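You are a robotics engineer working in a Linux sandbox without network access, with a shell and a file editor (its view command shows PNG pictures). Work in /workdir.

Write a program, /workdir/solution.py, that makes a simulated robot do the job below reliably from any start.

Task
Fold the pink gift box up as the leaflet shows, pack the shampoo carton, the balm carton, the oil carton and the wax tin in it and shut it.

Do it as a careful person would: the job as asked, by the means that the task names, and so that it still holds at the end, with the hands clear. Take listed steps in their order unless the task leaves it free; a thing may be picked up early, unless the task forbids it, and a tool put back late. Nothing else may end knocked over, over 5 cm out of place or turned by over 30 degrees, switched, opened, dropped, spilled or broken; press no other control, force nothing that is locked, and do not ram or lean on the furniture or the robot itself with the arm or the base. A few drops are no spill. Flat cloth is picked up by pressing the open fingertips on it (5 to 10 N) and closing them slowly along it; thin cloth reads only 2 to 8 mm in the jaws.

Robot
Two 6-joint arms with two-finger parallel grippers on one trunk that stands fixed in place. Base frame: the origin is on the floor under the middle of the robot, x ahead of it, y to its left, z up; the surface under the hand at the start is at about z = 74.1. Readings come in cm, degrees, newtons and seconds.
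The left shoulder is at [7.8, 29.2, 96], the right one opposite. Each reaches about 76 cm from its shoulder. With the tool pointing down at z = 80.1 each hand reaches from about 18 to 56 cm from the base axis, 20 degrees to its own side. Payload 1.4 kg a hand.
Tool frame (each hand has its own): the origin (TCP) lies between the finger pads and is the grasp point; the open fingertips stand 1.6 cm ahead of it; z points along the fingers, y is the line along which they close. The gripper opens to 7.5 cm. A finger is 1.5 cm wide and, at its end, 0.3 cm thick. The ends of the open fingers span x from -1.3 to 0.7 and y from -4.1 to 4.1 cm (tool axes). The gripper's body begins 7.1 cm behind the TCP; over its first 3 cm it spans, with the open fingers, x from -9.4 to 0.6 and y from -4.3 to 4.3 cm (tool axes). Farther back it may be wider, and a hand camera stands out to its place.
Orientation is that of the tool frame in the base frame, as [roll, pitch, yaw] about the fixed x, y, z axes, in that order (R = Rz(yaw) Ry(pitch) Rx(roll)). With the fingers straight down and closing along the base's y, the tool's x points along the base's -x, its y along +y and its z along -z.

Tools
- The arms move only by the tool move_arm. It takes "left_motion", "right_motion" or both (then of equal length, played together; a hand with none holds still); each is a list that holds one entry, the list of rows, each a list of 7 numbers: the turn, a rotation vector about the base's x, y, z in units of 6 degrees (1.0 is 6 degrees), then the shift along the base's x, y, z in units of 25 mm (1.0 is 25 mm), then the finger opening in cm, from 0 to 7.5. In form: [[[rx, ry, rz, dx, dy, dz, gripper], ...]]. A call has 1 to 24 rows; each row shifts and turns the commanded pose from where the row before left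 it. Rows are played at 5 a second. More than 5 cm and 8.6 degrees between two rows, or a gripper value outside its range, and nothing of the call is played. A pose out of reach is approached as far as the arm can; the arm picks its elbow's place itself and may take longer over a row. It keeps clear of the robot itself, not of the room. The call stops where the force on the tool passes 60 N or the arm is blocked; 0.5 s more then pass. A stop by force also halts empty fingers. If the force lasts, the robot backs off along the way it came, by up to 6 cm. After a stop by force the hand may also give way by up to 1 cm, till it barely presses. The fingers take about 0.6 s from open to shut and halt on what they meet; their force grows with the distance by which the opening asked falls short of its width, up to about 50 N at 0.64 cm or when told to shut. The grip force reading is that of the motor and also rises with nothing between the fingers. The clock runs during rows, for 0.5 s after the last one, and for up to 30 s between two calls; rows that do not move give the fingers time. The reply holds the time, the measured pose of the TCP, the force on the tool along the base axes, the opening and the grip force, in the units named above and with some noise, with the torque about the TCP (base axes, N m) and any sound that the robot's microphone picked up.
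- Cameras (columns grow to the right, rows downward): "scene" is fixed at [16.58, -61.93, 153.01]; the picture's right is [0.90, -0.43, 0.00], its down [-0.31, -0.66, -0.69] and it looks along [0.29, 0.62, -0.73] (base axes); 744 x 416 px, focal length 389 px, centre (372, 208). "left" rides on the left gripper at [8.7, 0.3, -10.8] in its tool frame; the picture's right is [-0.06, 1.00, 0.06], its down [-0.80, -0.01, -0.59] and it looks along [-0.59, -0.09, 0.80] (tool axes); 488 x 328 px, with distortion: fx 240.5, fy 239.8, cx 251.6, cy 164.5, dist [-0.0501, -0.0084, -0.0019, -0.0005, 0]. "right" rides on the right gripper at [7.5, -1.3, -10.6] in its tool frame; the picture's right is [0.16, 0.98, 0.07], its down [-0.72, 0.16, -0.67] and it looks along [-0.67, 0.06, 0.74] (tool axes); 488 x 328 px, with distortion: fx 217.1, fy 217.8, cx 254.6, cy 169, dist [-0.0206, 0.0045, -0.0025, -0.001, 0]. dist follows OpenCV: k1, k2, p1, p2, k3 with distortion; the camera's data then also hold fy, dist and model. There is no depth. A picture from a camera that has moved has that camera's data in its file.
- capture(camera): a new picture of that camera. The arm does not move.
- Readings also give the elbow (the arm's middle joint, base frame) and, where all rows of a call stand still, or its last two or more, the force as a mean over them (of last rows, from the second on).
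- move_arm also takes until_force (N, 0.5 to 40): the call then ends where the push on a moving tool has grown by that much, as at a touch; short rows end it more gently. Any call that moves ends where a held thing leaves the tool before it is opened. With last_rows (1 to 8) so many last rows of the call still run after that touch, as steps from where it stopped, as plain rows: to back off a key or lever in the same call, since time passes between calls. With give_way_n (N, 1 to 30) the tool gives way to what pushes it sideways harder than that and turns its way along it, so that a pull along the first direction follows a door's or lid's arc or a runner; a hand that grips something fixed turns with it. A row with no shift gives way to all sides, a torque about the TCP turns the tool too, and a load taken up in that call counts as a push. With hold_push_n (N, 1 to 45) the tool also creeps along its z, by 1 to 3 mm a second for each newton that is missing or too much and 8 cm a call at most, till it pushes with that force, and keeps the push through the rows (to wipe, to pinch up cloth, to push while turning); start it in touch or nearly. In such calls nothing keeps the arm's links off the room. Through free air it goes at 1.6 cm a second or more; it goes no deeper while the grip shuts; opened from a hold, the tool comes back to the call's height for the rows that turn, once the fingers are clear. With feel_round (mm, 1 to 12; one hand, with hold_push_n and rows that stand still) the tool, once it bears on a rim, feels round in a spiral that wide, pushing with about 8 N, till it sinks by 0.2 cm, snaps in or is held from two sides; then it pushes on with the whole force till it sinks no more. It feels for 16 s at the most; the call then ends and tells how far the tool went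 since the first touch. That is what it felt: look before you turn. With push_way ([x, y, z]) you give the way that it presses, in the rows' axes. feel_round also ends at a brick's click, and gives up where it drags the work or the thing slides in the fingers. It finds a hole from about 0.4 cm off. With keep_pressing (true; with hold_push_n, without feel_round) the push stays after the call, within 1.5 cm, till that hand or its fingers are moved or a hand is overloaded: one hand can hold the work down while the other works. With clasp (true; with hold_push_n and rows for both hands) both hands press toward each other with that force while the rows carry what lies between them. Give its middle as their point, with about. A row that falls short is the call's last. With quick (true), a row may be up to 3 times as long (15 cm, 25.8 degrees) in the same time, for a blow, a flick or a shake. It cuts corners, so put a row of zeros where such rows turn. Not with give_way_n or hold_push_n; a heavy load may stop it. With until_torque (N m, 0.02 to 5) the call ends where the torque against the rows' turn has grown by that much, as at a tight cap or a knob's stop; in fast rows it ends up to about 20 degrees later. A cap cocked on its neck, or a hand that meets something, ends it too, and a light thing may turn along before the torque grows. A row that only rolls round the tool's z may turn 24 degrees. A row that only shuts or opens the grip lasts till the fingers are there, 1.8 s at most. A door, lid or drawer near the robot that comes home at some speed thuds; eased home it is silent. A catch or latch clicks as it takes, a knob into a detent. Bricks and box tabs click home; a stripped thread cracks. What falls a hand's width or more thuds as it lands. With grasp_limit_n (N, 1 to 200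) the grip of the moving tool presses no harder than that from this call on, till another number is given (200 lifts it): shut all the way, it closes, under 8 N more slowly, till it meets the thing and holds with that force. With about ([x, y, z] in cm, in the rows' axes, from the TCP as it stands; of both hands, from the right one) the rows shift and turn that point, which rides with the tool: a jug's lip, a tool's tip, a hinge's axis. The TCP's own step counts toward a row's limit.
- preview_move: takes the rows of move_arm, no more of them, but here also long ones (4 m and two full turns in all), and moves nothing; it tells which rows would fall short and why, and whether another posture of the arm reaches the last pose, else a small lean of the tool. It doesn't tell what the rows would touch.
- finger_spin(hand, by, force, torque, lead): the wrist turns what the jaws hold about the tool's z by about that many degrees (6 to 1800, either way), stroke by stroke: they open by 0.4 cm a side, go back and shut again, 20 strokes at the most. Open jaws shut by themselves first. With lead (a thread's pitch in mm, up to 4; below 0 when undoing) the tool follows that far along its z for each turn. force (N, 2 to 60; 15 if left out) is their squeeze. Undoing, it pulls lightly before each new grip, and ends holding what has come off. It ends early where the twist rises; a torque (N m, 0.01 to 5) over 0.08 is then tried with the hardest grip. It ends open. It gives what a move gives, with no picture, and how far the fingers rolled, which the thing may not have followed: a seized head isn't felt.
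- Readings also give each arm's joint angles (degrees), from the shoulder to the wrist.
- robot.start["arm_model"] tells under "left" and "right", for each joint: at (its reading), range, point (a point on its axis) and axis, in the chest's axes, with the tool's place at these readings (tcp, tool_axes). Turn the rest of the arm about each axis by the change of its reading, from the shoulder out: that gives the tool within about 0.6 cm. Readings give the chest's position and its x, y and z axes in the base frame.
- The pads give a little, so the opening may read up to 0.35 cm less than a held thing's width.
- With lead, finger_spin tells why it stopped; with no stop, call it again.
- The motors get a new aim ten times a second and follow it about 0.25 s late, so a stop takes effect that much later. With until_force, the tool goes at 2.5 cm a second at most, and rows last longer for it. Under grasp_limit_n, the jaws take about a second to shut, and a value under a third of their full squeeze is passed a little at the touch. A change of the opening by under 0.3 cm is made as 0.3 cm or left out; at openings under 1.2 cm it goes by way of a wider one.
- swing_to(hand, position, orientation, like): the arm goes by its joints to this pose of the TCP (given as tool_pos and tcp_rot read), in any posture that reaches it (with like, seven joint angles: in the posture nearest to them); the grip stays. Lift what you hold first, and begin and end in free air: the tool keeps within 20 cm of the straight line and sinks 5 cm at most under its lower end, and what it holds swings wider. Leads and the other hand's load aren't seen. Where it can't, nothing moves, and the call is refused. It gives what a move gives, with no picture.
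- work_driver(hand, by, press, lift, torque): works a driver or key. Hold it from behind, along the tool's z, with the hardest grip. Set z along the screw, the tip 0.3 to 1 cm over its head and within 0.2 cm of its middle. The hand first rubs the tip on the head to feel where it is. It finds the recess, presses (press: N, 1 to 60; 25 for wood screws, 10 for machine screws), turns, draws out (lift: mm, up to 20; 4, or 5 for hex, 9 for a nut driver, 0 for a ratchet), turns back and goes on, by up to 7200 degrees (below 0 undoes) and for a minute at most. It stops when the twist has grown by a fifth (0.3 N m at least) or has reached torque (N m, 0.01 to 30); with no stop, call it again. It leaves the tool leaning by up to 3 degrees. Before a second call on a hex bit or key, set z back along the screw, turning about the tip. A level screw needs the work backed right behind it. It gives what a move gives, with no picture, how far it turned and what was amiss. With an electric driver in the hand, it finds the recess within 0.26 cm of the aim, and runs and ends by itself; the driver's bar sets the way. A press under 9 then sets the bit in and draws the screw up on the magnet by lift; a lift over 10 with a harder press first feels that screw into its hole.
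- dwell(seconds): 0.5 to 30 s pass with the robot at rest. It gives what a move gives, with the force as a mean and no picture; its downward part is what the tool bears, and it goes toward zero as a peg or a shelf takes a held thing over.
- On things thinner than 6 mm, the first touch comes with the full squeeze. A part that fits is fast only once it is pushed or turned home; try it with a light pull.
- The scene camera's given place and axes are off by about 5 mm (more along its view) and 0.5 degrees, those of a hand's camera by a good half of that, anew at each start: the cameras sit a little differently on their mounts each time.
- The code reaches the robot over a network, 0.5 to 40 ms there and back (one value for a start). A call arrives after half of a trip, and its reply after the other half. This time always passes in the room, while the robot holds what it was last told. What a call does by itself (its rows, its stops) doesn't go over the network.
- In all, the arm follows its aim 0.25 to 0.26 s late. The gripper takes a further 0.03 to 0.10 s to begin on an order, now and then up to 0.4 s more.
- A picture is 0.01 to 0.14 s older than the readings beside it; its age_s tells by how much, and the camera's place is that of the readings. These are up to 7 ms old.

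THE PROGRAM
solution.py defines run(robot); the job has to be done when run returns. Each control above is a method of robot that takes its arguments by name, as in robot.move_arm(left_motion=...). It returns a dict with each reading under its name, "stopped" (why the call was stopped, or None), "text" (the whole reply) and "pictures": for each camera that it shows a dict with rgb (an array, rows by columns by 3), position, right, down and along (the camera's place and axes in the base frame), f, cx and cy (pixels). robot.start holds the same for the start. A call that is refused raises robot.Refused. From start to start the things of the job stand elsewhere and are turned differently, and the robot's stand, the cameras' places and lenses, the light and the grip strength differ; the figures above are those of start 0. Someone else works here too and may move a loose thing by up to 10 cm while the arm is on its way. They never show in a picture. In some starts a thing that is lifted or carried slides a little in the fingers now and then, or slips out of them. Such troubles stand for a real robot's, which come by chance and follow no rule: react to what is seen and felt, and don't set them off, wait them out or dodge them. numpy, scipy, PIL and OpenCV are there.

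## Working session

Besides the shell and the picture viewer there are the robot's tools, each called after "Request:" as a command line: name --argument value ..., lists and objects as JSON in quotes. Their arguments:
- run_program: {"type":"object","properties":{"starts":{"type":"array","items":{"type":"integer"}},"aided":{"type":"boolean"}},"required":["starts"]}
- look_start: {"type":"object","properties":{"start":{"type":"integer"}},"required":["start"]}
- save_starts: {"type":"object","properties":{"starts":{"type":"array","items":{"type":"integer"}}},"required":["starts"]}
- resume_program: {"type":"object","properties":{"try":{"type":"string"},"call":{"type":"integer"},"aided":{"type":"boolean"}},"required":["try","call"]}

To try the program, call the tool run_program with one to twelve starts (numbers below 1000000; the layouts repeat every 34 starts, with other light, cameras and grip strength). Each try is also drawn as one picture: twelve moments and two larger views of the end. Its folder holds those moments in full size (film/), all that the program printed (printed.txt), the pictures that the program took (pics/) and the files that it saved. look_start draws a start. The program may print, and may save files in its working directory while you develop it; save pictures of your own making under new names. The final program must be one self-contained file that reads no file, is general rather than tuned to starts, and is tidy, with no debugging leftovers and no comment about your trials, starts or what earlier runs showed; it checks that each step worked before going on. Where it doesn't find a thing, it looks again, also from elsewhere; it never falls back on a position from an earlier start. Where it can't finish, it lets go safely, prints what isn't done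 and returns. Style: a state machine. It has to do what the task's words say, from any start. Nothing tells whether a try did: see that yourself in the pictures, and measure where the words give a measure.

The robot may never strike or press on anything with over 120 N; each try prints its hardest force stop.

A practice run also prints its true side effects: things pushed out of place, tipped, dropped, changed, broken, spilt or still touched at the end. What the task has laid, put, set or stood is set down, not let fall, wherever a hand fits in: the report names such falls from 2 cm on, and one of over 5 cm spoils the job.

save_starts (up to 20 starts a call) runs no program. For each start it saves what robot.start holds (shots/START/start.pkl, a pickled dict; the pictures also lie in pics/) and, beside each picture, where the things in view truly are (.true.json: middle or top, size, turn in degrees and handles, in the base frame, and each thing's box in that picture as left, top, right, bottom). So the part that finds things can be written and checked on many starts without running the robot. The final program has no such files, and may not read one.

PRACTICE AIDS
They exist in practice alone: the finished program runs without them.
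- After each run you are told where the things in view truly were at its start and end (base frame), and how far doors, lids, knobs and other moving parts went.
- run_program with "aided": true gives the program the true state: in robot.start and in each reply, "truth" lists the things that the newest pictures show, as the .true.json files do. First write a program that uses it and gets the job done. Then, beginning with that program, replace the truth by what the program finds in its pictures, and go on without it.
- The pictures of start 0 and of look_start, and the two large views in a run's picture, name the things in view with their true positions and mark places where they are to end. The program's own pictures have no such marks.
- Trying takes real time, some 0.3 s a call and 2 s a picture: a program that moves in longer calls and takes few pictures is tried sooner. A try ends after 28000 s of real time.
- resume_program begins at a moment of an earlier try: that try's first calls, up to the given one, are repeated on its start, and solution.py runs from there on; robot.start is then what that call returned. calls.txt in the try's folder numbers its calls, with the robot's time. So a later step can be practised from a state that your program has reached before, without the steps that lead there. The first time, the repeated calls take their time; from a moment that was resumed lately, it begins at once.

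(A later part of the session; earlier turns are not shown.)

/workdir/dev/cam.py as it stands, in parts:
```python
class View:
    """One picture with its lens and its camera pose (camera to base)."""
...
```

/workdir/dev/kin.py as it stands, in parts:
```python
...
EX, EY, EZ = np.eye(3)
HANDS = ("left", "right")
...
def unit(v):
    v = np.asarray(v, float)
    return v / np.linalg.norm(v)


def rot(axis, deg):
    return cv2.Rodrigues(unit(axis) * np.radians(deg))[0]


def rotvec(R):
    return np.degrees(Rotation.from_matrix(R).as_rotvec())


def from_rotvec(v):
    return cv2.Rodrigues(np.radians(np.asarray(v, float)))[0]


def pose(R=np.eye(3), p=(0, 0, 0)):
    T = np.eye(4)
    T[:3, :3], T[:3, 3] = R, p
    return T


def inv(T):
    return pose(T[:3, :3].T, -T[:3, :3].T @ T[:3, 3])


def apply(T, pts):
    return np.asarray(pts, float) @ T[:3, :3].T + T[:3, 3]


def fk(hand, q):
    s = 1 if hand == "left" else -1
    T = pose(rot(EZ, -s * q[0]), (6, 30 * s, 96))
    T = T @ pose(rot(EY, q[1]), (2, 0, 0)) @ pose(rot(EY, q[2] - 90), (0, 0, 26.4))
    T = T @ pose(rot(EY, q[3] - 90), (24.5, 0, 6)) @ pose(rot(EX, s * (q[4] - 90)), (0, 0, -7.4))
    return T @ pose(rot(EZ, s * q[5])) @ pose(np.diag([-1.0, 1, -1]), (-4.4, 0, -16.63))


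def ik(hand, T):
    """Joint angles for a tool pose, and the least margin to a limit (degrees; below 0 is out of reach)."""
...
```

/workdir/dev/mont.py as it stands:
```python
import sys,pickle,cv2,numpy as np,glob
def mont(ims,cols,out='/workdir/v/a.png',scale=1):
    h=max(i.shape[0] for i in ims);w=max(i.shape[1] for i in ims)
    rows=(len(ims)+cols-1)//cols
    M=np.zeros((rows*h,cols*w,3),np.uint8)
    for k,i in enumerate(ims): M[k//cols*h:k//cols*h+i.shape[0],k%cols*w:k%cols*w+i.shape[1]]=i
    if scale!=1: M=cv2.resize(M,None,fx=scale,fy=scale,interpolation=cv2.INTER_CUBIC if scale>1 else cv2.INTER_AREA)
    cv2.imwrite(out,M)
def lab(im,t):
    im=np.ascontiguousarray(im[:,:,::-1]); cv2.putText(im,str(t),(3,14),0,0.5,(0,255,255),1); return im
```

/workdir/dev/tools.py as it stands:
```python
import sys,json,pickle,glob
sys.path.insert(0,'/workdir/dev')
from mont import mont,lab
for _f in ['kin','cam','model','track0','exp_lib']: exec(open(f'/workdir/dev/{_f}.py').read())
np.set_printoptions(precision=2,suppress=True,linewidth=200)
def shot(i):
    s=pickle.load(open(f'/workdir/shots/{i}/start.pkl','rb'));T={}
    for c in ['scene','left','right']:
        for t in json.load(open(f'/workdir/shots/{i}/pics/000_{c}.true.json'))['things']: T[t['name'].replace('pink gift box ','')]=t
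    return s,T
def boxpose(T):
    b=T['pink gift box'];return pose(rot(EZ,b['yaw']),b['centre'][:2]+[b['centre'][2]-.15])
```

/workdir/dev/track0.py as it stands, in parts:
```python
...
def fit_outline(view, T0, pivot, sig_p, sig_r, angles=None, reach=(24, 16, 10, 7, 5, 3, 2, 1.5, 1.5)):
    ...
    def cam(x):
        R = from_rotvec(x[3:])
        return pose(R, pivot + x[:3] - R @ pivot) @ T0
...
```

```bash
cd /workdir; cat > dev/exp_lib.py <<'E'
import pickle, time
OUT = []
def P(*a):
    OUT.append(" ".join(str(x) for x in a)); open("out.txt", "w").write("\n".join(OUT) + "\n")

def read_pose(r, h):
    return pose(Rotation.from_euler("xyz", r[h + "_tcp_rot"], degrees=True).as_matrix(), r[h + "_tool_pos"])

def frame(z, x):
    z = unit(z); x = np.asarray(x, float); x = unit(x - z * (x @ z))
    return np.column_stack([x, np.cross(z, x), z])

def lerp(A, B, t):
    return pose(from_rotvec(rotvec(B[:3, :3] @ A[:3, :3].T) * t) @ A[:3, :3], A[:3, 3] + t * (B[:3, 3] - A[:3, 3]))

def truth(r): return {t["name"].replace("pink gift box ", ""): t for t in (r.get("truth") or [])}
SHORT = {"left side":"side-","right side":"side+","left front ear":"fear-","right front ear":"fear+","left back ear":"bear-","right back ear":"bear+","front wall":"front","wall top":"rim","inner wall":"inner","back wall":"back","lid":"lid","left lid wing":"wing-","right lid wing":"wing+","lid flap":"flap"}
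def tangles(r):
    T = truth(r); return {s: T[n]["now"] for n, s in SHORT.items() if n in T}
def tstr(r):
    T = truth(r); b = T.get("pink gift box")
    return (f"box {b['centre']} y{b['yaw']:.0f} t{b['tilt']} " if b else "") + " ".join(f"{s}={a:.0f}" for s, a in tangles(r).items() if abs(a) > 0.5)
D = frame(-EZ, -EX)
def tip(R, p, at=(0, 0, 1.6)): return pose(R, np.asarray(p, float) - R @ np.asarray(at, float))

class Bot:
    """Targets are true tool poses in the box frame."""
    def __init__(s, robot):
        np.set_printoptions(suppress=True, linewidth=200, precision=2)
        s.r = robot; s.last = robot.start
        s.cmd = {h: read_pose(s.last, h) for h in HANDS}
        s.grip = {h: min(7.5, max(0, s.last[h + "_grip_width"])) for h in HANDS}
        s.corr = {h: np.eye(4) for h in HANDS}
        s.log = []; s.ang = {}; s.B = None; s.quiet = False
        s.cap("scene"); s.rebase()
    def rebase(s):
        t = s.box
        s.B = pose(rot(EZ, t["yaw"]), t["centre"][:2] + [t["foot_top_z"][0]])
    def note(s, r):
        s.ang.update(tangles(r)); s.box = truth(r).get("pink gift box") or s.box
    def meas(s, h): return read_pose(s.last, h)
    def at(s, h): return inv(s.B) @ s.meas(h) @ s.corr[h]
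    def aim(s, h): return inv(s.B) @ s.cmd[h] @ s.corr[h]
    def err(s, h): return s.at(h)[:3, 3] - s.aim(h)[:3, 3]
    def look(s, h):
        v = View(s.cap(h)["pictures"][h]); M = s.meas(h)
        f = fit_outline(v, s.at(h) @ inv(M) @ v.T, s.at(h)[:3, 3], 0.8, 3, s.ang)
        if f is None: P("look failed"); return
        s.corr[h] = inv(M) @ s.B @ f["T"] @ inv(v.T) @ M
        s.log[-1].update(T=f["T"], ang=dict(s.ang))
        P("look", h, f["x"], f["n"], f["of"], f["sd"][:3])
    def go(s, v=4.0, w=8.0, hold=0, grip=None, **kw):
        tg = {h: kw.pop(h) for h in HANDS if h in kw}
        tg = {h: [s.B @ t @ inv(s.corr[h]) for t in (T if isinstance(T, list) else [T])] for h, T in tg.items()}
        rows = {h: [] for h in tg}
        for k in range(max(len(T) for T in tg.values())):
            n = 1
            for h in tg:
                T = tg[h][min(k, len(tg[h]) - 1)]
                n = max(n, int(np.ceil(max(np.linalg.norm(T[:3, 3] - s.cmd[h][:3, 3]) / v, np.linalg.norm(rotvec(T[:3, :3] @ s.cmd[h][:3, :3].T)) / w))))
            for h in tg:
                T = tg[h][min(k, len(tg[h]) - 1)]
                q, m = ik(h, T)
                if m < 0: P("UNREACHABLE", h, q)
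                g = grip.get(h) if isinstance(grip, dict) else grip
                g = s.grip[h] if g is None else g[k] if isinstance(g, list) else g
                d = list(rotvec(T[:3, :3] @ s.cmd[h][:3, :3].T) / 6 / n) + list((T[:3, 3] - s.cmd[h][:3, 3]) / 2.5 / n)
                rows[h] += [[float(x) for x in d] + [float(np.clip(s.grip[h] + (g - s.grip[h]) * (i + 1) / n, 0, 7.5))] for i in range(n)]
                s.cmd[h] = T; s.grip[h] = g
        for h in tg: rows[h] += [[0.0] * 6 + [float(s.grip[h])]] * hold
        for i in range(0, len(rows[h]), 24):
            s.last = s.r.move_arm(**{h + "_motion": [rows[h][i:i + 24]] for h in tg}, **kw)
            s.note(s.last)
            for l in s.last["text"].split("\n"):
                if not l.startswith(("clock", "left_", "right_", "chest")) and "joints allow" not in l: P("  >>", l)
            if s.last["stopped"]: break
        for h in tg:
            if not s.quiet: P(f"t={s.last['clock']:.1f} {h[0]} tip {apply(s.at(h),(0,0,1.6))} err {s.err(h)} F {np.array(s.last[h+'_ft_force']).round(0)} g {s.last[h+'_grip_width']}", tstr(s.last))
        s.log.append(dict(cam=None, cmd=dict(s.cmd), last=s.last))
        return s.last
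    def cap(s, c, tag=""):
        r = s.r.capture(camera=c); s.note(r)
        s.log.append(dict(tag=tag, cam=c, reply=dict(r), last={k: v for k, v in s.last.items() if k != "pictures"}))
        return r
    def save(s):
        pickle.dump(s.log, open("log.pkl", "wb"))
E
cat > dev/e2.py <<'E'
def run(robot):
    b = Bot(robot)
    b.look("left"); b.look("right")
    RL = rot(EX, -35) @ rot(EZ, -60) @ D
    RR = rot(EY, -25) @ rot(EZ, 90) @ D
    b.go(left=tip(RL, (2, 2, 4)), right=tip(RR, (-14.7, -2, 4)), grip=0)
    b.look("left"); b.look("right")
    b.go(left=tip(RL, (2, 2, -1.5)), v=1)
    for z in np.arange(0.6, -0.5, -0.2):
        b.go(right=tip(RR, (-14.7, -2, z)), v=1)
    b.cap("right")
    for x in np.arange(-14.4, -13.1, 0.3):
        r = b.go(right=tip(RR, (x, -2, 0.0)))
    b.cap("right")
    for a, rad in [(3, 4.2), (6, 4.2), (10, 4.3), (20, 4.3), (35, 4.1), (50, 3.8), (70, 3.6), (90, 3.6), (60, 3.6), (40, 3.6), (20, 3.6), (90, 3.6), (120, 3.6), (90, 3.6), (70, 3.6), (40, 3.6)]:
        r = b.go(right=tip(RR, (- 9.15 - rad * np.cos(np.radians(a)), -2, rad * np.sin(np.radians(a)))), v=0.7)
        P("   A", a, tstr(b.cap("right")))
    robot.dwell(seconds=10); P(tstr(b.cap("right")))
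    b.save()
E
cat > b.sh <<'E'
#!/bin/bash
cd /workdir/dev; cat kin.py cam.py model.py track0.py exp_lib.py $1.py > ../solution.py; python3 -m py_compile ../solution.py
E
cat > o.sh <<'E'
#!/bin/bash
sed 's/  */ /g; s/\[ /[/g' $(ls -d /workdir/runs/${1}* | tail -1)/out.txt
E
chmod +x b.sh o.sh; ./b.sh e2
```

```text
(no output)
```

Request:
run_program --starts '[15]' --aided true

```text
start 15: the program ran to its end; ended at 41 s after 54 calls; force stops 0; side effects: care box is still touched; picture: runs/005_start15/film.png
truly, at the start (base frame, cm): pink gift box middle [43.2, 0.6, 73.3], turned 1.0 degrees; shampoo carton middle [47.1, 37.3, 74.3], turned 18.0 degrees; pink gift box inside top [43.2, 0.7, 73.5], turned 1.0 degrees; balm carton middle [61.7, -30.0, 74.3], turned 77.0 degrees; oil carton middle [29.0, -41.9, 74.3], turned 81.0 degrees; wax tin middle [27.2, 32.5, 74.3], turned -140.0 degrees; pink gift box left lid wing middle [32.3, 21.2, 73.3], turned to 0.0 degrees (shut 90.0, open 0.0); pink gift box lid middle [42.9, 21.1, 73.3], turned to 0.0 degrees (shut 90.0, open 0.0); pink gift box left back ear middle [31.5, 10.8, 73.3], turned to 0.0 degrees (shut 90.0, open 0.0); pink gift box back wall middle [43.0, 11.1, 73.3], turned to -0.0 degrees (shut 90.0, open 0.0); pink gift box left front ear middle [31.9, -10.4, 73.3], turned to -0.0 degrees (shut 90.0, open 0.0); pink gift box lid flap middle [42.7, 30.6, 73.3], turned to 0.0 degrees (shut 90.0, open 0.0); pink gift box wall top middle [43.5, -12.6, 73.3], turned to -0.0 degrees (shut 90.0, open 0.0); pink gift box inner wall middle [43.5, -15.3, 73.3], turned to 0.0 degrees (shut 90.0, open 0.0); pink gift box front wall middle [43.4, -10.0, 73.3], turned to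 -0.0 degrees (shut 90.0, open 0.0); pink gift box left side middle [31.7, 0.4, 73.3], turned to 0.0 degrees (shut 90.0, open 0.0)
truly, at the end (base frame, cm): pink gift box middle [43.2, 0.5, 73.3], turned 1.0 degrees; shampoo carton middle [47.1, 37.3, 74.3], turned 18.0 degrees; pink gift box inside top [43.2, 0.7, 73.5], turned 1.0 degrees; balm carton middle [61.7, -30.0, 74.3], turned 77.0 degrees; oil carton middle [29.0, -41.9, 74.3], turned 81.0 degrees; pink gift box left side middle [31.7, 0.3, 73.3], turned to 0.0 degrees (shut 90.0, open 0.0); pink gift box back wall middle [43.1, 11.1, 73.3], turned to 0.0 degrees (shut 90.0, open 0.0); pink gift box left front ear middle [31.9, -10.4, 73.3], turned to 0.0 degrees (shut 90.0, open 0.0); pink gift box right side middle [54.8, 0.7, 73.3], turned to 0.0 degrees (shut 90.0, open 0.0); pink gift box right back ear middle [54.6, 11.2, 73.3], turned to 0.0 degrees (shut 90.0, open 0.0); pink gift box front wall middle [43.4, -10.0, 73.3], turned to -0.0 degrees (shut 90.0, open 0.0); pink gift box lid middle [42.9, 21.1, 73.3], turned to -0.0 degrees (shut 90.0, open 0.0); pink gift box wall top middle [43.5, -12.7, 73.3], turned to -0.0 degrees (shut 90.0, open 0.0); pink gift box right front ear middle [54.9, -10.0, 73.3], turned to -0.0 degrees (shut 90.0, open 0.0); pink gift box inner wall middle [43.5, -15.3, 73.3], turned to 0.0 degrees (shut 90.0, open 0.0); pink gift box right lid wing middle [53.4, 21.5, 73.3], turned to 0.0 degrees (shut 90.0, open 0.0)
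truly, parts that move: pink gift box left lid wing turns from 90 (shut) to 0 (open) degrees: 0 at the start, 0 to 0 on the way, 0 at the end; pink gift box lid turns from 90 (shut) to 0 (open) degrees: 0 at the start, 0 to 0 on the way, -0 at the end; pink gift box left back ear turns from 90 (shut) to 0 (open) degrees: 0 at the start, 0 to 0 on the way, 0 at the end; pink gift box back wall turns from 90 (shut) to 0 (open) degrees: -0 at the start, -0 to -0 on the way, 0 at the end; pink gift box left front ear turns from 90 (shut) to 0 (open) degrees: -0 at the start, -0 to -0 on the way, 0 at the end; pink gift box lid flap turns from 90 (shut) to 0 (open) degrees: 0 at the start, 0 to 0 on the way, 0 at the end; pink gift box wall top turns from 90 (shut) to 0 (open) degrees: -0 at the start, -0 to -0 on the way, -0 at the end; pink gift box inner wall turns from 90 (shut) to 0 (open) degrees: 0 at the start, 0 to 0 on the way, 0 at the end
```

```bash
cd /workdir; ./o.sh
```

```text
look left [0.42 0.35 -0.33 -0.07 0.87 1.23] 271 306 [0.11 0.11 0.1 ]
look right [0.14 0.02 -0.48 -0.71 1.45 -2.11] 265 294 [0.12 0.12 0.17]
t=3.1 l tip [1.98 2.33 4.18] err [-0.02 0.33 0.18] F [-4. 1. 1.] g 0.0 box [43.2, 0.6, 73.3] y1 t0 
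t=3.1 r tip [-14.62 -1.87 4.16] err [0.08 0.12 0.16] F [2. 2. -1.] g 0.0 box [43.2, 0.6, 73.3] y1 t0 
look left [-0.25 0.74 -0.04 -0.09 0.57 0.73] 139 140 [0.14 0.05 0.03]
look right [0.09 -1.21 -0.35 -1.33 2.21 0.49] 129 136 [0.04 0.06 0.2 ]
t=5.0 l tip [1.88 2.39 0.5 ] err [-0.12 0.39 2. ] F [-4. 5. 10.] g 0.0 box [43.2, 0.6, 73.3] y1 t0 
t=6.3 r tip [-14.71 -2.04 0.61] err [-0.01 -0.04 0.01] F [0. -1. 0.] g 0.0 box [43.2, 0.6, 73.3] y1 t0 
t=7.0 r tip [-14.77 -1.98 0.53] err [-0.07 0.02 0.13] F [-0. -1. 1.] g 0.0 box [43.2, 0.6, 73.3] y1 t0 
t=7.8 r tip [-14.7 -1.89 0.38] err [0.01 0.1 0.18] F [1. 1. 1.] g 0.0 box [43.2, 0.6, 73.3] y1 t0 
t=8.5 r tip [-14.73 -1.9 0.14] err [-0.02 0.1 0.14] F [1. 0. 0.] g 0.0 box [43.2, 0.6, 73.3] y1 t0 
t=9.2 r tip [-14.77 -1.97 -0.11] err [-0.07 0.03 0.09] F [0. -0. 0.] g 0.0 box [43.2, 0.6, 73.3] y1 t0 
t=10.0 r tip [-14.75 -1.97 -0.25] err [-0.05 0.03 0.15] F [0. -0. 3.] g 0.0 box [43.2, 0.6, 73.3] y1 t0 
t=10.7 r tip [-14.6 -2.08 -0.2 ] err [-0.2 -0.07 -0.2 ] F [-0. -0. -0.] g 0.0 box [43.2, 0.6, 73.3] y1 t0 
t=11.5 r tip [-14.27 -2.03 -0.11] err [-0.17 -0.03 -0.11] F [0. -1. 0.] g 0.0 box [43.2, 0.6, 73.3] y1 t0 
t=12.2 r tip [-13.95 -1.98 -0.01] err [-0.15 0.02 -0.01] F [-0. -1. 0.] g 0.0 box [43.2, 0.6, 73.3] y1 t0 
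t=12.9 r tip [-13.78 -1.99 0.08] err [-0.28 0.01 0.08] F [-0. -1. 0.] g 0.0 box [43.2, 0.6, 73.3] y1 t0 
t=13.7 r tip [-13.75 -2.02 0.03] err [-0.54 -0.02 0.04] F [-2. -0. 2.] g 0.0 box [43.2, 0.6, 73.3] y1 t0 
t=14.4 r tip [-13.76 -2. 0.06] err [-0.4 0. -0.15] F [-2. -1. 1.] g 0.0 box [43.2, 0.6, 73.3] y1 t0 
 A 3 box [43.2, 0.6, 73.3] y1 t0 
t=15.2 r tip [-13.66 -1.89 0.17] err [-0.33 0.11 -0.26] F [-0. -1. -1.] g 0.0 box [43.2, 0.6, 73.3] y1 t0 
 A 6 box [43.2, 0.6, 73.3] y1 t0 
t=15.9 r tip [-13.67 -1.84 0.39] err [-0.28 0.16 -0.35] F [-0. 0. -1.] g 0.0 box [43.2, 0.6, 73.3] y1 t0 
 A 10 box [43.2, 0.6, 73.3] y1 t0 
t=16.9 r tip [-13.4 -1.95 1.16] err [-0.2 0.05 -0.31] F [0. 2. -2.] g 0.0 box [43.2, 0.5, 73.3] y1 t0 
 A 20 box [43.2, 0.5, 73.3] y1 t0 
t=17.9 r tip [-12.6 -1.99 2.07] err [-0.09 0.02 -0.28] F [-0. -1. -1.] g 0.0 box [43.2, 0.5, 73.3] y1 t0 
 A 35 box [43.2, 0.5, 73.3] y1 t0 
t=18.8 r tip [-11.7 -1.96 2.62] err [-0.1 0.05 -0.29] F [0. -1. -1.] g 0.0 box [43.2, 0.5, 73.3] y1 t0 
 A 50 box [43.2, 0.5, 73.3] y1 t0 
t=19.8 r tip [-10.45 -2.03 3.08] err [-0.07 -0.02 -0.3 ] F [-0. -0. -0.] g 0.0 box [43.2, 0.5, 73.3] y1 t0 
 A 70 box [43.2, 0.5, 73.3] y1 t0 
t=20.8 r tip [-9.19 -1.9 3.58] err [-0.05 0.1 -0.02] F [-0. -1. 1.] g 0.0 box [43.2, 0.5, 73.3] y1 t0 
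 A 90 box [43.2, 0.5, 73.3] y1 t0 
t=21.9 r tip [-10.95 -1.94 2.94] err [0. 0.07 -0.18] F [2. 2. -1.] g 0.0 box [43.2, 0.5, 73.3] y1 t0 
 A 60 box [43.2, 0.5, 73.3] y1 t0 
t=22.9 r tip [-11.83 -1.76 2.44] err [0.08 0.23 0.13] F [-0. -0. 0.] g 0.0 box [43.2, 0.5, 73.3] y1 t0 
 A 40 box [43.2, 0.5, 73.3] y1 t0 
t=23.8 r tip [-12.47 -1.79 1.36] err [0.07 0.21 0.13] F [-0. -1. 0.] g 0.0 box [43.2, 0.5, 73.3] y1 t0 
 A 20 box [43.2, 0.5, 73.3] y1 t0 
t=25.6 r tip [-9.26 -2.05 3.25] err [-0.11 -0.04 -0.35] F [-1. -0. -0.] g 0.0 box [43.2, 0.5, 73.3] y1 t0 
 A 90 box [43.2, 0.5, 73.3] y1 t0 
t=26.8 r tip [-7.39 -1.95 3.14] err [-0.04 0.06 0.02] F [-1. -1. 0.] g 0.0 box [43.2, 0.5, 73.3] y1 t0 
 A 120 box [43.2, 0.5, 73.3] y1 t0 
t=27.9 r tip [-9.03 -1.92 3.4 ] err [0.12 0.08 -0.2 ] F [2. 2. -1.] g 0.0 box [43.2, 0.5, 73.3] y1 t0 
 A 90 box [43.2, 0.5, 73.3] y1 t0 
t=28.9 r tip [-10.34 -1.94 3.09] err [0.05 0.07 -0.29] F [1. 1. -1.] g 0.0 box [43.2, 0.5, 73.3] y1 t0 
 A 70 box [43.2, 0.5, 73.3] y1 t0 
t=30.0 r tip [-11.9 -1.88 2.23] err [0.02 0.12 -0.09] F [0. 1. 0.] g 0.0 box [43.2, 0.5, 73.3] y1 t0 
 A 40 box [43.2, 0.5, 73.3] y1 t0 
box [43.2, 0.5, 73.3] y1 t0 
```

```bash
cd /workdir; cat > dev/e3.py <<'E'
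def run(robot):
    b = Bot(robot)
    b.look("left"); b.look("right")
    RL = rot(EX, -35) @ rot(EZ, -60) @ D
    b.go(left=tip(RL, (5, 0, 4)), grip=0)
    b.look("left")
    b.go(left=tip(RL, (5, 0, -2)), v=1)
    b.quiet = True
    Z = rot(EZ, 90) @ D
    def st(tag):
        P("  ", tag, apply(b.at("right"), at), "err", b.err("right"), np.array(b.last["right_ft_force"]).round(0), tstr(b.last))
    for name, R, at, g, push in [
        ("closed 0", Z, (0, 0, 1.6), 0, 1.0),
        ("closed -8", rot(EY, -8) @ Z, (0, 0, 1.6), 0, 1.0),
        ("open -8", rot(EY, -8) @ Z, (0, 3.75, 1.6), 7.5, 1.0),
        ("open -20", rot(EY, -20) @ Z, (0, 3.75, 1.6), 7.5, 1.0),
        ("open -35", rot(EY, -35) @ Z, (0, 3.75, 1.6), 7.5, 1.0),
        ("open -50", rot(EY, -50) @ Z, (0, 3.75, 1.6), 7.5, 1.0),
        ("open -20 light", rot(EY, -20) @ Z, (0, 3.75, 1.6), 7.5, 0.5),
        ("open -20 lean", rot(EY, -20) @ rot(EX, 30) @ Z, (0.5, 3.75, 1.6), 7.5, 1.0),
        ]:
        P(name, R @ at)
        b.go(right=tip(R, (-14.8, -1, 3), at), grip=g, hold=1)
        b.look("right")
        b.go(right=tip(R, (-14.8, -1, 0.7), at), v=1)
        b.go(right=tip(R, (-14.8, -1, -0.8), at), v=0.5); st("touch")
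        z0 = apply(b.at("right"), at)[2]
        b.go(right=tip(R, (-14.8, -1, z0 + 0.05), at))
        b.go(right=tip(R, (-13.9 + push, -1, z0 - 0.05), at), v=0.3); st("push")
        b.cap("right")
        for dz in (0.4, 0.8, 1.3):
            b.go(right=tip(R, (-13.9 + push, -1, z0 + dz), at), v=0.3); st("up")
        b.cap("right")
        b.go(right=tip(R, (-15.5, -1, z0 + 1.3), at), v=1); st("off")
        if b.ang["side-"] > 0.5:
            b.go(right=[tip(R, (-15.5, -1, 3), at), tip(R, (-13, -1, 3), at), tip(R, (-13, -1, -0.5), at), tip(R, (-13, -1, 3), at)], v=1.5); st("flattened")
    b.save()
E
./b.sh e3
```

```text
(no output)
```

Request:
run_program --starts '[15]' --aided true

```text
start 15: the program ran to its end; ended at 98 s after 106 calls; force stops 0; side effects: care box is still touched; picture: runs/006_start15/film.png
truly, at the start (base frame, cm): pink gift box middle [43.2, 0.6, 73.3], turned 1.0 degrees; shampoo carton middle [47.1, 37.3, 74.3], turned 18.0 degrees; pink gift box inside top [43.2, 0.7, 73.5], turned 1.0 degrees; balm carton middle [61.7, -30.0, 74.3], turned 77.0 degrees; oil carton middle [29.0, -41.9, 74.3], turned 81.0 degrees; wax tin middle [27.2, 32.5, 74.3], turned -140.0 degrees; pink gift box left lid wing middle [32.3, 21.2, 73.3], turned to 0.0 degrees (shut 90.0, open 0.0); pink gift box lid middle [42.9, 21.1, 73.3], turned to 0.0 degrees (shut 90.0, open 0.0); pink gift box left back ear middle [31.5, 10.8, 73.3], turned to 0.0 degrees (shut 90.0, open 0.0); pink gift box back wall middle [43.0, 11.1, 73.3], turned to -0.0 degrees (shut 90.0, open 0.0); pink gift box left front ear middle [31.9, -10.4, 73.3], turned to -0.0 degrees (shut 90.0, open 0.0); pink gift box lid flap middle [42.7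, 30.6, 73.3], turned to 0.0 degrees (shut 90.0, open 0.0); pink gift box wall top middle [43.5, -12.6, 73.3], turned to -0.0 degrees (shut 90.0, open 0.0); pink gift box inner wall middle [43.5, -15.3, 73.3], turned to 0.0 degrees (shut 90.0, open 0.0); pink gift box front wall middle [43.4, -10.0, 73.3], turned to -0.0 degrees (shut 90.0, open 0.0); pink gift box left side middle [31.7, 0.4, 73.3], turned to 0.0 degrees (shut 90.0, open 0.0)
truly, at the end (base frame, cm): pink gift box middle [43.3, 0.4, 73.3], turned 1.0 degrees; shampoo carton middle [47.1, 37.3, 74.3], turned 18.0 degrees; pink gift box inside top [43.3, 0.6, 73.5], turned 1.0 degrees; balm carton middle [61.7, -30.0, 74.3], turned 77.0 degrees; oil carton middle [29.0, -41.9, 74.3], turned 81.0 degrees; wax tin middle [27.2, 32.5, 74.3], turned -140.0 degrees; pink gift box right side middle [54.8, 0.6, 73.3], turned to 0.0 degrees (shut 90.0, open 0.0); pink gift box left side middle [31.8, 0.2, 73.3], turned to 0.3 degrees (shut 90.0, open 0.0); pink gift box back wall middle [43.1, 10.9, 73.3], turned to 0.0 degrees (shut 90.0, open 0.0); pink gift box right back ear middle [54.6, 11.1, 73.3], turned to 0.0 degrees (shut 90.0, open 0.0); pink gift box left front ear middle [32.0, -10.5, 73.3], turned to 0.0 degrees (shut 90.0, open 0.0); pink gift box front wall middle [43.5, -10.1, 73.3], turned to 0.0 degrees (shut 90.0, open 0.0); pink gift box right front ear middle [55.0, -10.1, 73.3], turned to -0.0 degrees (shut 90.0, open 0.0); pink gift box left back ear middle [31.6, 10.7, 73.3], turned to 0.0 degrees (shut 90.0, open 0.0); pink gift box wall top middle [43.6, -12.8, 73.3], turned to -0.0 degrees (shut 90.0, open 0.0); pink gift box inner wall middle [43.6, -15.4, 73.3], turned to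 -0.0 degrees (shut 90.0, open 0.0)
truly, parts that move: pink gift box left lid wing turns from 90 (shut) to 0 (open) degrees: 0 at the start, 0 to 0 on the way, 0 at the end; pink gift box lid turns from 90 (shut) to 0 (open) degrees: 0 at the start, 0 to 0 on the way, -0 at the end; pink gift box left back ear turns from 90 (shut) to 0 (open) degrees: 0 at the start, 0 to 0 on the way, 0 at the end; pink gift box back wall turns from 90 (shut) to 0 (open) degrees: -0 at the start, -0 to -0 on the way, 0 at the end; pink gift box left front ear turns from 90 (shut) to 0 (open) degrees: -0 at the start, -0 to -0 on the way, 0 at the end; pink gift box lid flap turns from 90 (shut) to 0 (open) degrees: 0 at the start, 0 to 0 on the way, 0 at the end; pink gift box wall top turns from 90 (shut) to 0 (open) degrees: -0 at the start, -0 to -0 on the way, -0 at the end; pink gift box inner wall turns from 90 (shut) to 0 (open) degrees: 0 at the start, 0 to 0 on the way, -0 at the end
```

```bash
cd /workdir; ./o.sh | sed 's/box \[[^]]*\]//'
```

```text
look left [0.42 0.35 -0.33 -0.07 0.87 1.23] 271 306 [0.11 0.11 0.1 ]
look right [0.14 0.03 -0.48 -0.71 1.45 -2.11] 263 294 [0.12 0.12 0.17]
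t=2.5 l tip [5.06 0.09 4.03] err [0.06 0.09 0.04] F [-5. 2. 1.] g 0.0  y1 t0 
look left [-0.28 0.95 -0.03 0.12 0.54 0.86] 128 131 [0.13 0.22 0.06]
t=4.5 l tip [5.1 0.27 0.56] err [0.09 0.26 2.56] F [-5. 5. 9.] g 0.0  y1 t0 
closed 0 [0. 0. -1.6]
look right [0.03 -1.11 0.08 -0.68 2.3 -0.08] 62 68 [0.07 0.08 0.45]
 touch [-14.74 -0.92 -0.22] err [0.06 0.08 0.58] [-1. -1. 4.]  y1 t0 
 push [-14.16 -0.98 -0.2 ] err [-1.21 0.02 0.07] [-3. 0. 1.]  y1 t0 
 up [-14.15 -0.99 -0.15] err [-1.2 0.01 -0.33] [-2. 0. 0.]  y1 t0 
 up [-14.18 -1.01 -0.07] err [-1.22 -0. -0.65] [-1. -0. -0.]  y1 t0 side-=1
 up [-13.62 -1.3 0.53] err [-0.69 -0.29 -0.55] [-1. -0. -1.]  y1 t0 side-=1
 off [-15.64 -1.14 0.86] err [-0.13 -0.13 -0.21] [2. 2. -0.]  y1 t0 side-=1
 flattened [-13.22 -1.24 2.55] err [-0.21 -0.24 -0.45] [0. 1. -2.]  y1 t0 side-=1
closed -8 [0.22 0. -1.58]
look right [-0.05 0.02 -0.12 -0.04 0.51 0.34] 67 68 [0.05 0.06 0.53]
 touch [-14.74 -0.91 -0.2 ] err [0.06 0.08 0.6 ] [-1. -0. 4.]  y1 t0 side-=1
 push [-14.13 -1.05 -0.18] err [-1.18 -0.06 0.08] [-4. -0. 1.]  y1 t0 
 up [-14.12 -1.02 -0.09] err [-1.17 -0.03 -0.28] [-2. 1. -1.]  y1 t0 
 up [-14.12 -1.07 -0.04] err [-1.17 -0.07 -0.63] [-2. 1. -0.]  y1 t0 side-=1
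 up [-13.46 -1.22 0.72] err [-0.53 -0.22 -0.38] [-0. 0. -1.]  y1 t0 side-=1
 off [-15.66 -1.22 0.98] err [-0.15 -0.21 -0.12] [1. 2. -1.]  y1 t0 side-=1
 flattened [-13.25 -1.25 2.72] err [-0.24 -0.24 -0.28] [0. 1. -0.]  y1 t0 
open -8 [-3.49 0. -2.11]
look right [-0.13 0.18 -0.09 0.04 -0.13 0.05] 100 109 [0.04 0.17 0.28]
 touch [-14.83 -1.04 -0.27] err [-0.04 -0.06 0.55] [-1. -2. 3.]  y1 t0 
 push [-13.99 -1.12 -0.2 ] err [-1.03 -0.13 0.02] [-2. -1. -0.]  y1 t0 
 up [-13.98 -1.11 -0.1 ] err [-1.02 -0.12 -0.33] [-2. 0. -0.]  y1 t0 
 up [-13.99 -1.15 -0.04] err [-1.02 -0.15 -0.68] [-1. 0. -1.]  y1 t0 side-=1
 up [-13.56 -0.96 0.67] err [-0.62 0.02 -0.43] [-1. -0. -2.]  y1 t0 side-=1
 off [-15.64 -1.31 0.89] err [-0.12 -0.29 -0.18] [0. 1. 0.]  y1 t0 side-=1
 flattened [-13.21 -1.3 2.62] err [-0.2 -0.3 -0.39] [-0. 0. -2.]  y1 t0 side-=1
open -20 [-2.98 0. -2.79]
look right [0.11 -0.11 -0.22 -0.48 -0.19 0.2 ] 108 114 [0.02 0.03 0.18]
 touch [-14.68 -1.06 -0.28] err [0.1 -0.06 0.54] [0. 0. 5.]  y1 t0 side-=1
 push [-13.87 -1.25 -0.23] err [-0.92 -0.22 0.04] [-3. -2. -1.]  y1 t0 
 up [-13.83 -1.28 -0.17] err [-0.87 -0.25 -0.36] [-2. 0. 1.]  y1 t0 side-=1
 up [-13.85 -1.37 -0.07] err [-0.88 -0.34 -0.67] [-2. 0. -1.]  y1 t0 side-=1
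 up [-13.4 -1.26 0.66] err [-0.46 -0.27 -0.4 ] [0. 1. -1.]  y1 t0 side-=1
 off [-15.57 -1.3 0.91] err [-0.05 -0.28 -0.13] [0. 1. -1.]  y1 t0 side-=1
 flattened [-13.08 -1.33 2.83] err [-0.09 -0.33 -0.16] [1. 1. -2.]  y1 t0 side-=1
open -35 [-2.15 0. -3.46]
look right [-0.04 0.08 -0.23 -0.41 -0.36 0.78] 131 135 [0.04 0.06 0.13]
 touch [-14.89 -1.04 -0.28] err [-0.1 -0.03 0.53] [-1. -0. 4.]  y1 t0 side-=1
 push [-13.84 -1.28 -0.26] err [-0.85 -0.25 0.01] [-2. -1. 0.]  y1 t0 
 up [-13.83 -1.29 -0.22] err [-0.84 -0.26 -0.4 ] [-2. -0. 1.]  y1 t0 
 up [-13.68 -1.43 0.05] err [-0.69 -0.39 -0.53] [-0. -1. -0.]  y1 t0 
 up [-13.4 -1.25 0.79] err [-0.45 -0.25 -0.27] [1. -0. -0.]  y1 t0 
 off [-15.58 -1.26 0.99] err [-0.06 -0.26 -0.04] [0. -1. 1.]  y1 t0 
open -50 [-1.18 0. -3.9 ]
look right [0.1 -0.06 -0.11 -0.33 -0.22 0.66] 155 163 [0.09 0.38 0.22]
 >> right hand out of reach, approached as far as the arm can: row 3 (row 3: the arm would meet the robot's body; short by 0.6 cm and 0.0 degrees)
 >> right hand out of reach, approached as far as the arm can: row 1 (row 1: the arm would meet the robot's body; short by 0.4 cm and 0.0 degrees)
 touch [-15. -1.34 1.41] err [-0.18 -0.34 2.21] [0. -1. 1.]  y1 t0 
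 push [-13.11 -1.45 3.75] err [-0.23 -0.45 2.39] [-1. -1. 0.]  y1 t0 
 up [-13.12 -1.55 3.77] err [-0.23 -0.53 1.96] [0. 0. -2.]  y1 t0 
 up [-13.12 -1.56 4.14] err [-0.23 -0.54 1.93] [-0. -0. -1.]  y1 t0 
 up [-13.1 -1.51 4.66] err [-0.21 -0.49 1.95] [-0. -0. 1.]  y1 t0 
 off [-15.58 -1.17 4.74] err [-0.06 -0.17 2.02] [2. 2. -2.]  y1 t0 
open -20 light [-2.98 0. -2.79]
look right [0.02 0.06 0.37 0.26 0.3 -1.46] 137 141 [0.04 0.21 0.17]
 touch [-14.87 -1.22 1.69] err [-0.07 -0.23 2.49] [0. 0. 0.]  y1 t0 
 push [-13.69 -1.43 4.03] err [-0.3 -0.44 2.41] [-2. -0. -0.]  y1 t0 
 up [-13.63 -1.38 4.21] err [-0.24 -0.39 2.14] [-1. -1. 0.]  y1 t0 
 up [-13.71 -1.6 4.31] err [-0.31 -0.58 1.82] [-1. 1. 0.]  y1 t0 
 up [-13.6 -1.56 4.83] err [-0.2 -0.54 1.84] [0. 1. -1.]  y1 t0 
 off [-15.6 -1.57 4.97] err [-0.09 -0.55 1.96] [-1. -2. 0.]  y1 t0 
open -20 lean [-2.96 0.37 -2.82]
look right [-0.39 -0.23 0.1 0.19 0.73 -0.04] 162 166 [0.04 0.24 0.17]
 touch [-14.91 -1.24 1.61] err [-0.12 -0.25 2.42] [-1. -0. 1.]  y1 t0 
 push [-13.02 -1.43 3.85] err [-0.14 -0.44 2.32] [-1. -1. 0.]  y1 t0 
 up [-13.28 -1.68 3.84] err [-0.37 -0.65 1.83] [0. 0. -1.]  y1 t0 
 up [-13.17 -1.58 4.22] err [-0.27 -0.56 1.81] [1. -1. -1.]  y1 t0 
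 up [-13.18 -1.55 4.81] err [-0.28 -0.54 1.91] [1. 1. -1.]  y1 t0 
 off [-15.71 -1.6 4.96] err [-0.2 -0.57 2.05] [0. 2. -1.]  y1 t0 
```

```bash
cd /workdir; cat >> dev/kin.py <<'E'


def jacobian(hand, q, at=(0, 0, 0)):
    """Shift (cm) of a tool point and turn (degrees) of the tool for each degree of each joint."""
    T = fk(hand, q)
    cols = []
    for u in np.eye(6):
        U = fk(hand, q + 0.01 * u)
        cols.append(np.concatenate([apply(U, at) - apply(T, at), rotvec(U[:3, :3] @ T[:3, :3].T)]) / 0.01)
    return np.array(cols).T
E
python3 - <<'E'
exec(open('/workdir/dev/tools.py').read())
X=[];Y=[]
for run in ['005','006']:
  for e in pickle.load(open(f'/workdir/runs/{run}_start15/log.pkl','rb')):
    if e['cam']: continue
    r=e['last']
    if 'out of reach' in r['text']: break
    for h in HANDS:
        q=ik(h,read_pose(r,h))[0];dq=q-ik(h,e['cmd'][h])[0]
        J=jacobian(h,q);tau=J[:3].T@r[h+'_ft_force']*0.573+J[3:].T@r[h+'_ft_torque']
        X.append(dq);Y.append(tau)
X=np.array(X);Y=np.array(Y)
for j in range(6):
    k=np.polyfit(X[:,j],Y[:,j],1);print(j,k[0]*57.3,k[1],np.corrcoef(X[:,j],Y[:,j])[0,1],X[:,j].min(),X[:,j].max())
for x,y in list(zip(X,Y))[63:100:2]: print(x,y)
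print(X[62],Y[62])
E
```

```text
0 66.13086941278907 -0.0902899798430548 0.7943457788964169 -0.4646629089555603 0.8386374079602206
1 47.643160891439805 0.06672326541882548 0.9599606457636907 -3.298804881877693 0.8655382967078751
2 15.767384983536326 -0.13899060347817432 0.2714667941089892 -0.810135019197233 1.1987832303314292
3 15.41613415939444 0.06163629473531304 0.845268064109708 -0.7736431397389509 3.2703467834375886
4 6.928166404370627 -0.13808286036989234 0.280520547084137 -1.4690188074960986 0.43952316549599857
5 12.90117199523428 0.002130480157643253 0.8106485143460362 -0.3946882228323787 0.9660954667250792
[-0.01 -0.32  0.61 -0.1   0.29  0.3 ] [ 0.32 -0.03  0.15  0.16 -0.15  0.07]
[-0.15 -0.46  0.28 -0.16 -0.15 -0.2 ] [-0.05  0.42  1.37  0.97  0.07  0.08]
[-0.02 -0.78 -0.2   0.8  -0.03 -0.07] [ 0.01 -1.02 -0.15  0.39  0.04 -0.  ]
[-0.06 -0.02 -0.07 -0.01  0.03 -0.11] [ 0.32  0.14  0.46  0.33 -0.15  0.07]
[ 0.84 -0.62  0.96  0.58 -1.29  0.87] [ 0.93 -0.1   0.4   0.41 -0.41  0.16]
[ 0.75 -0.02  0.91  0.14 -1.45  0.79] [ 0.81  0.02  0.26  0.2  -0.39  0.13]
[ 0.76  0.47  0.89 -0.18 -1.47  0.79] [ 0.25  0.39  0.48  0.23 -0.2   0.08]
[ 0.24  0.45  0.74 -0.11 -0.68  0.47] [ 0.12  0.43  0.4   0.14 -0.15  0.05]
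[-0.06  0.35 -0.    0.14 -0.29 -0.12] [-0.31 -0.41 -1.02 -0.64  0.21 -0.17]
[-0.03  0.19  0.88 -0.77 -0.17  0.01] [ 0.24  0.49  0.01 -0.26 -0.19  0.  ]
[-0.2   0.32  0.01  0.11 -0.21 -0.28] [ 0.1   0.09 -0.   -0.03 -0.03  0.  ]
[-0.19 -0.62  0.53 -0.28 -0.4  -0.27] [-0.21  0.06  0.38  0.28  0.12  0.  ]
[-0.12 -1.15  0.27  0.34 -0.26 -0.11] [ 0.33 -1.27 -0.32  0.34  0.03 -0.04]
[-0.08 -0.32  0.44 -0.67 -0.26 -0.07] [ 0.62 -0.25 -0.24 -0.09 -0.24  0.04]
[ 0.75 -0.87  1.13  0.54 -1.4   0.96] [ 1.02 -0.01  0.57  0.46 -0.4   0.14]
[ 0.76 -0.32  1.13 -0.02 -1.39  0.97] [ 0.75  0.49  0.29 -0.02 -0.43  0.16]
[ 0.72  0.21  1.16 -0.44 -1.43  0.92] [ 0.73  0.11  0.04 -0.01 -0.36  0.11]
[ 0.08  0.07  0.8  -0.29 -0.83  0.53] [ 0.1   0.43  0.31  0.07 -0.13  0.08]
[-0.09 -0.06  0.43 -0.05 -0.31 -0.09] [ 0.04 -0.02 -0.63 -0.47 -0.04 -0.07]
[-0.37 -3.3   0.03  3.23 -0.02  0.78] [-0.86 -3.05 -0.44  0.89 -0.26  0.24]
```

```bash
cd /workdir; cat >> dev/exp_lib.py <<'E'
    def load(s, h, T, F, at=(0, 0, 1.6)):
        q = ik(h, s.B @ T @ inv(s.corr[h]))[0]
        tau = jacobian(h, q, at)[:3].T @ (s.B[:3, :3] @ np.asarray(F, float)) * 0.573
        return inv(s.B) @ fk(h, q + np.degrees(tau / STIFF)) @ s.corr[h]
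STIFF = np.array([65.0, 60, 60, 16, 16, 15])
E
cat > dev/e3.py <<'E'
def run(robot):
    b = Bot(robot)
    b.look("left"); b.look("right")
    RL = rot(EX, -35) @ rot(EZ, -60) @ D
    b.go(left=tip(RL, (5, 0, 4)), grip=0)
    b.look("left")
    H = tip(RL, (5, 0, 0.5))
    b.go(left=H, v=1)
    for F in [(0, 0, -5), (0, 0, -15), (0, 0, -25), (8, 0, -25), (-8, 0, -25), (0, 8, -25), (0, -8, -25), (0, 0, -18)]:
        b.go(left=b.load("left", H, F), v=1, hold=3); P("   read", F, apply(b.at("left"), (0, 0, 1.6))); b.cap("left")
    b.quiet = True
    Z = rot(EZ, 90) @ D
    def st(tag):
        P("  ", tag, apply(b.at("right"), at), np.array(b.last["right_ft_force"]).round(0), tstr(b.last))
    for name, R, at, g, push in [
        ("open -15", rot(EY, -15) @ Z, (0, 3.75, 1.6), 7.5, 5),
        ("open -15", rot(EY, -15) @ Z, (0, 3.75, 1.6), 7.5, 10),
        ("closed 0", Z, (0, -0.3, 1.6), 0, 10),
        ("open 0", Z, (0, 3.75, 1.6), 7.5, 15),
        ]:
        P(name, push)
        b.go(right=tip(R, (-14.8, -1, 3), at), grip=g, hold=1)
        b.look("right")
        b.go(right=tip(R, (-14.8, -1, 0.7), at), v=1)
        b.go(right=tip(R, (-14.8, -1, -0.8), at), v=0.5); st("touch")
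        z0 = apply(b.at("right"), at)[2]
        E = tip(R, (-13.9, -1, z0), at)
        b.go(right=b.load("right", E, (push, 0, -1), at), v=0.5); st("push")
        b.cap("right")
        for fz in (0.1, 0.2, 0.3, 0.4, 0.55, 0.7):
            b.go(right=b.load("right", E, (push, 0, fz * push), at), v=0.5); st(f"up {fz}")
            if b.ang["side-"] > 10: break
        b.cap("right")
        if b.ang["side-"] > 5: break
    for a, rad in [(30, 4.0), (50, 3.6), (30, 3.6), (15, 3.6), (70, 3.6), (90, 3.6), (60, 3.6), (40, 3.6), (20, 3.6), (90, 3.6), (120, 3.6), (90, 3.6), (70, 3.6), (40, 3.6)]:
        R = rot(EY, -15) @ Z
        r = b.go(right=tip(R, (- 9.15 - rad * np.cos(np.radians(a)), -2, rad * np.sin(np.radians(a))), at), v=0.7, hold=2); st(a)
        b.cap("right")
    robot.dwell(seconds=10); P(tstr(b.cap("right")))
    b.save()
E
./b.sh e3
```

```text
(no output)
```

Request:
run_program --starts '[15]' --aided true

```text
start 15: the program ran to its end; ended at 103 s after 104 calls; force stops 0; side effects: care box is still touched; picture: runs/007_start15/film.png
truly, at the start (base frame, cm): pink gift box middle [43.2, 0.6, 73.3], turned 1.0 degrees; shampoo carton middle [47.1, 37.3, 74.3], turned 18.0 degrees; pink gift box inside top [43.2, 0.7, 73.5], turned 1.0 degrees; balm carton middle [61.7, -30.0, 74.3], turned 77.0 degrees; oil carton middle [29.0, -41.9, 74.3], turned 81.0 degrees; wax tin middle [27.2, 32.5, 74.3], turned -140.0 degrees; pink gift box left lid wing middle [32.3, 21.2, 73.3], turned to 0.0 degrees (shut 90.0, open 0.0); pink gift box lid middle [42.9, 21.1, 73.3], turned to 0.0 degrees (shut 90.0, open 0.0); pink gift box left back ear middle [31.5, 10.8, 73.3], turned to 0.0 degrees (shut 90.0, open 0.0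); pink gift box back wall middle [43.0, 11.1, 73.3], turned to -0.0 degrees (shut 90.0, open 0.0); pink gift box left front ear middle [31.9, -10.4, 73.3], turned to -0.0 degrees (shut 90.0, open 0.0); pink gift box lid flap middle [42.7, 30.6, 73.3], turned to 0.0 degrees (shut 90.0, open 0.0); pink gift box wall top middle [43.5, -12.6, 73.3], turned to -0.0 degrees (shut 90.0, open 0.0); pink gift box inner wall middle [43.5, -15.3, 73.3], turned to 0.0 degrees (shut 90.0, open 0.0); pink gift box front wall middle [43.4, -10.0, 73.3], turned to -0.0 degrees (shut 90.0, open 0.0); pink gift box left side middle [31.7, 0.4, 73.3], turned to 0.0 degrees (shut 90.0, open 0.0)
truly, at the end (base frame, cm): pink gift box middle [43.2, 0.5, 73.3], turned 1.0 degrees; shampoo carton middle [47.1, 37.3, 74.3], turned 18.0 degrees; pink gift box inside top [43.2, 0.7, 73.5], turned 1.0 degrees; balm carton middle [61.7, -30.0, 74.3], turned 77.0 degrees; oil carton middle [29.0, -41.9, 74.3], turned 81.0 degrees; wax tin middle [27.2, 32.5, 74.3], turned -140.0 degrees; pink gift box right side middle [54.7, 0.7, 73.3], turned to 0.0 degrees (shut 90.0, open 0.0); pink gift box left front ear middle [31.9, -10.4, 73.3], turned to -0.0 degrees (shut 90.0, open 0.0); pink gift box back wall middle [43.0, 11.0, 73.3], turned to 0.0 degrees (shut 90.0, open 0.0); pink gift box left side middle [31.7, 0.3, 73.3], turned to 0.0 degrees (shut 90.0, open 0.0); pink gift box right back ear middle [54.5, 11.2, 73.3], turned to 0.0 degrees (shut 90.0, open 0.0); pink gift box front wall middle [43.4, -10.0, 73.3], turned to -0.0 degrees (shut 90.0, open 0.0); pink gift box right front ear middle [54.9, -10.0, 73.3], turned to -0.0 degrees (shut 90.0, open 0.0); pink gift box wall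 top middle [43.4, -12.7, 73.3], turned to -0.0 degrees (shut 90.0, open 0.0); pink gift box inner wall middle [43.5, -15.3, 73.3], turned to -0.0 degrees (shut 90.0, open 0.0); pink gift box lid middle [42.8, 21.0, 73.3], turned to -0.0 degrees (shut 90.0, open 0.0)
truly, parts that move: pink gift box left lid wing turns from 90 (shut) to 0 (open) degrees: 0 at the start, 0 to 0 on the way, 0 at the end; pink gift box lid turns from 90 (shut) to 0 (open) degrees: 0 at the start, 0 to 0 on the way, -0 at the end; pink gift box left back ear turns from 90 (shut) to 0 (open) degrees: 0 at the start, 0 to 0 on the way, 0 at the end; pink gift box back wall turns from 90 (shut) to 0 (open) degrees: -0 at the start, -0 to -0 on the way, 0 at the end; pink gift box left front ear turns from 90 (shut) to 0 (open) degrees: -0 at the start, -0 to -0 on the way, -0 at the end; pink gift box lid flap turns from 90 (shut) to 0 (open) degrees: 0 at the start, 0 to 0 on the way, 0 at the end; pink gift box wall top turns from 90 (shut) to 0 (open) degrees: -0 at the start, -0 to -0 on the way, -0 at the end; pink gift box inner wall turns from 90 (shut) to 0 (open) degrees: 0 at the start, 0 to 0 on the way, -0 at the end
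```

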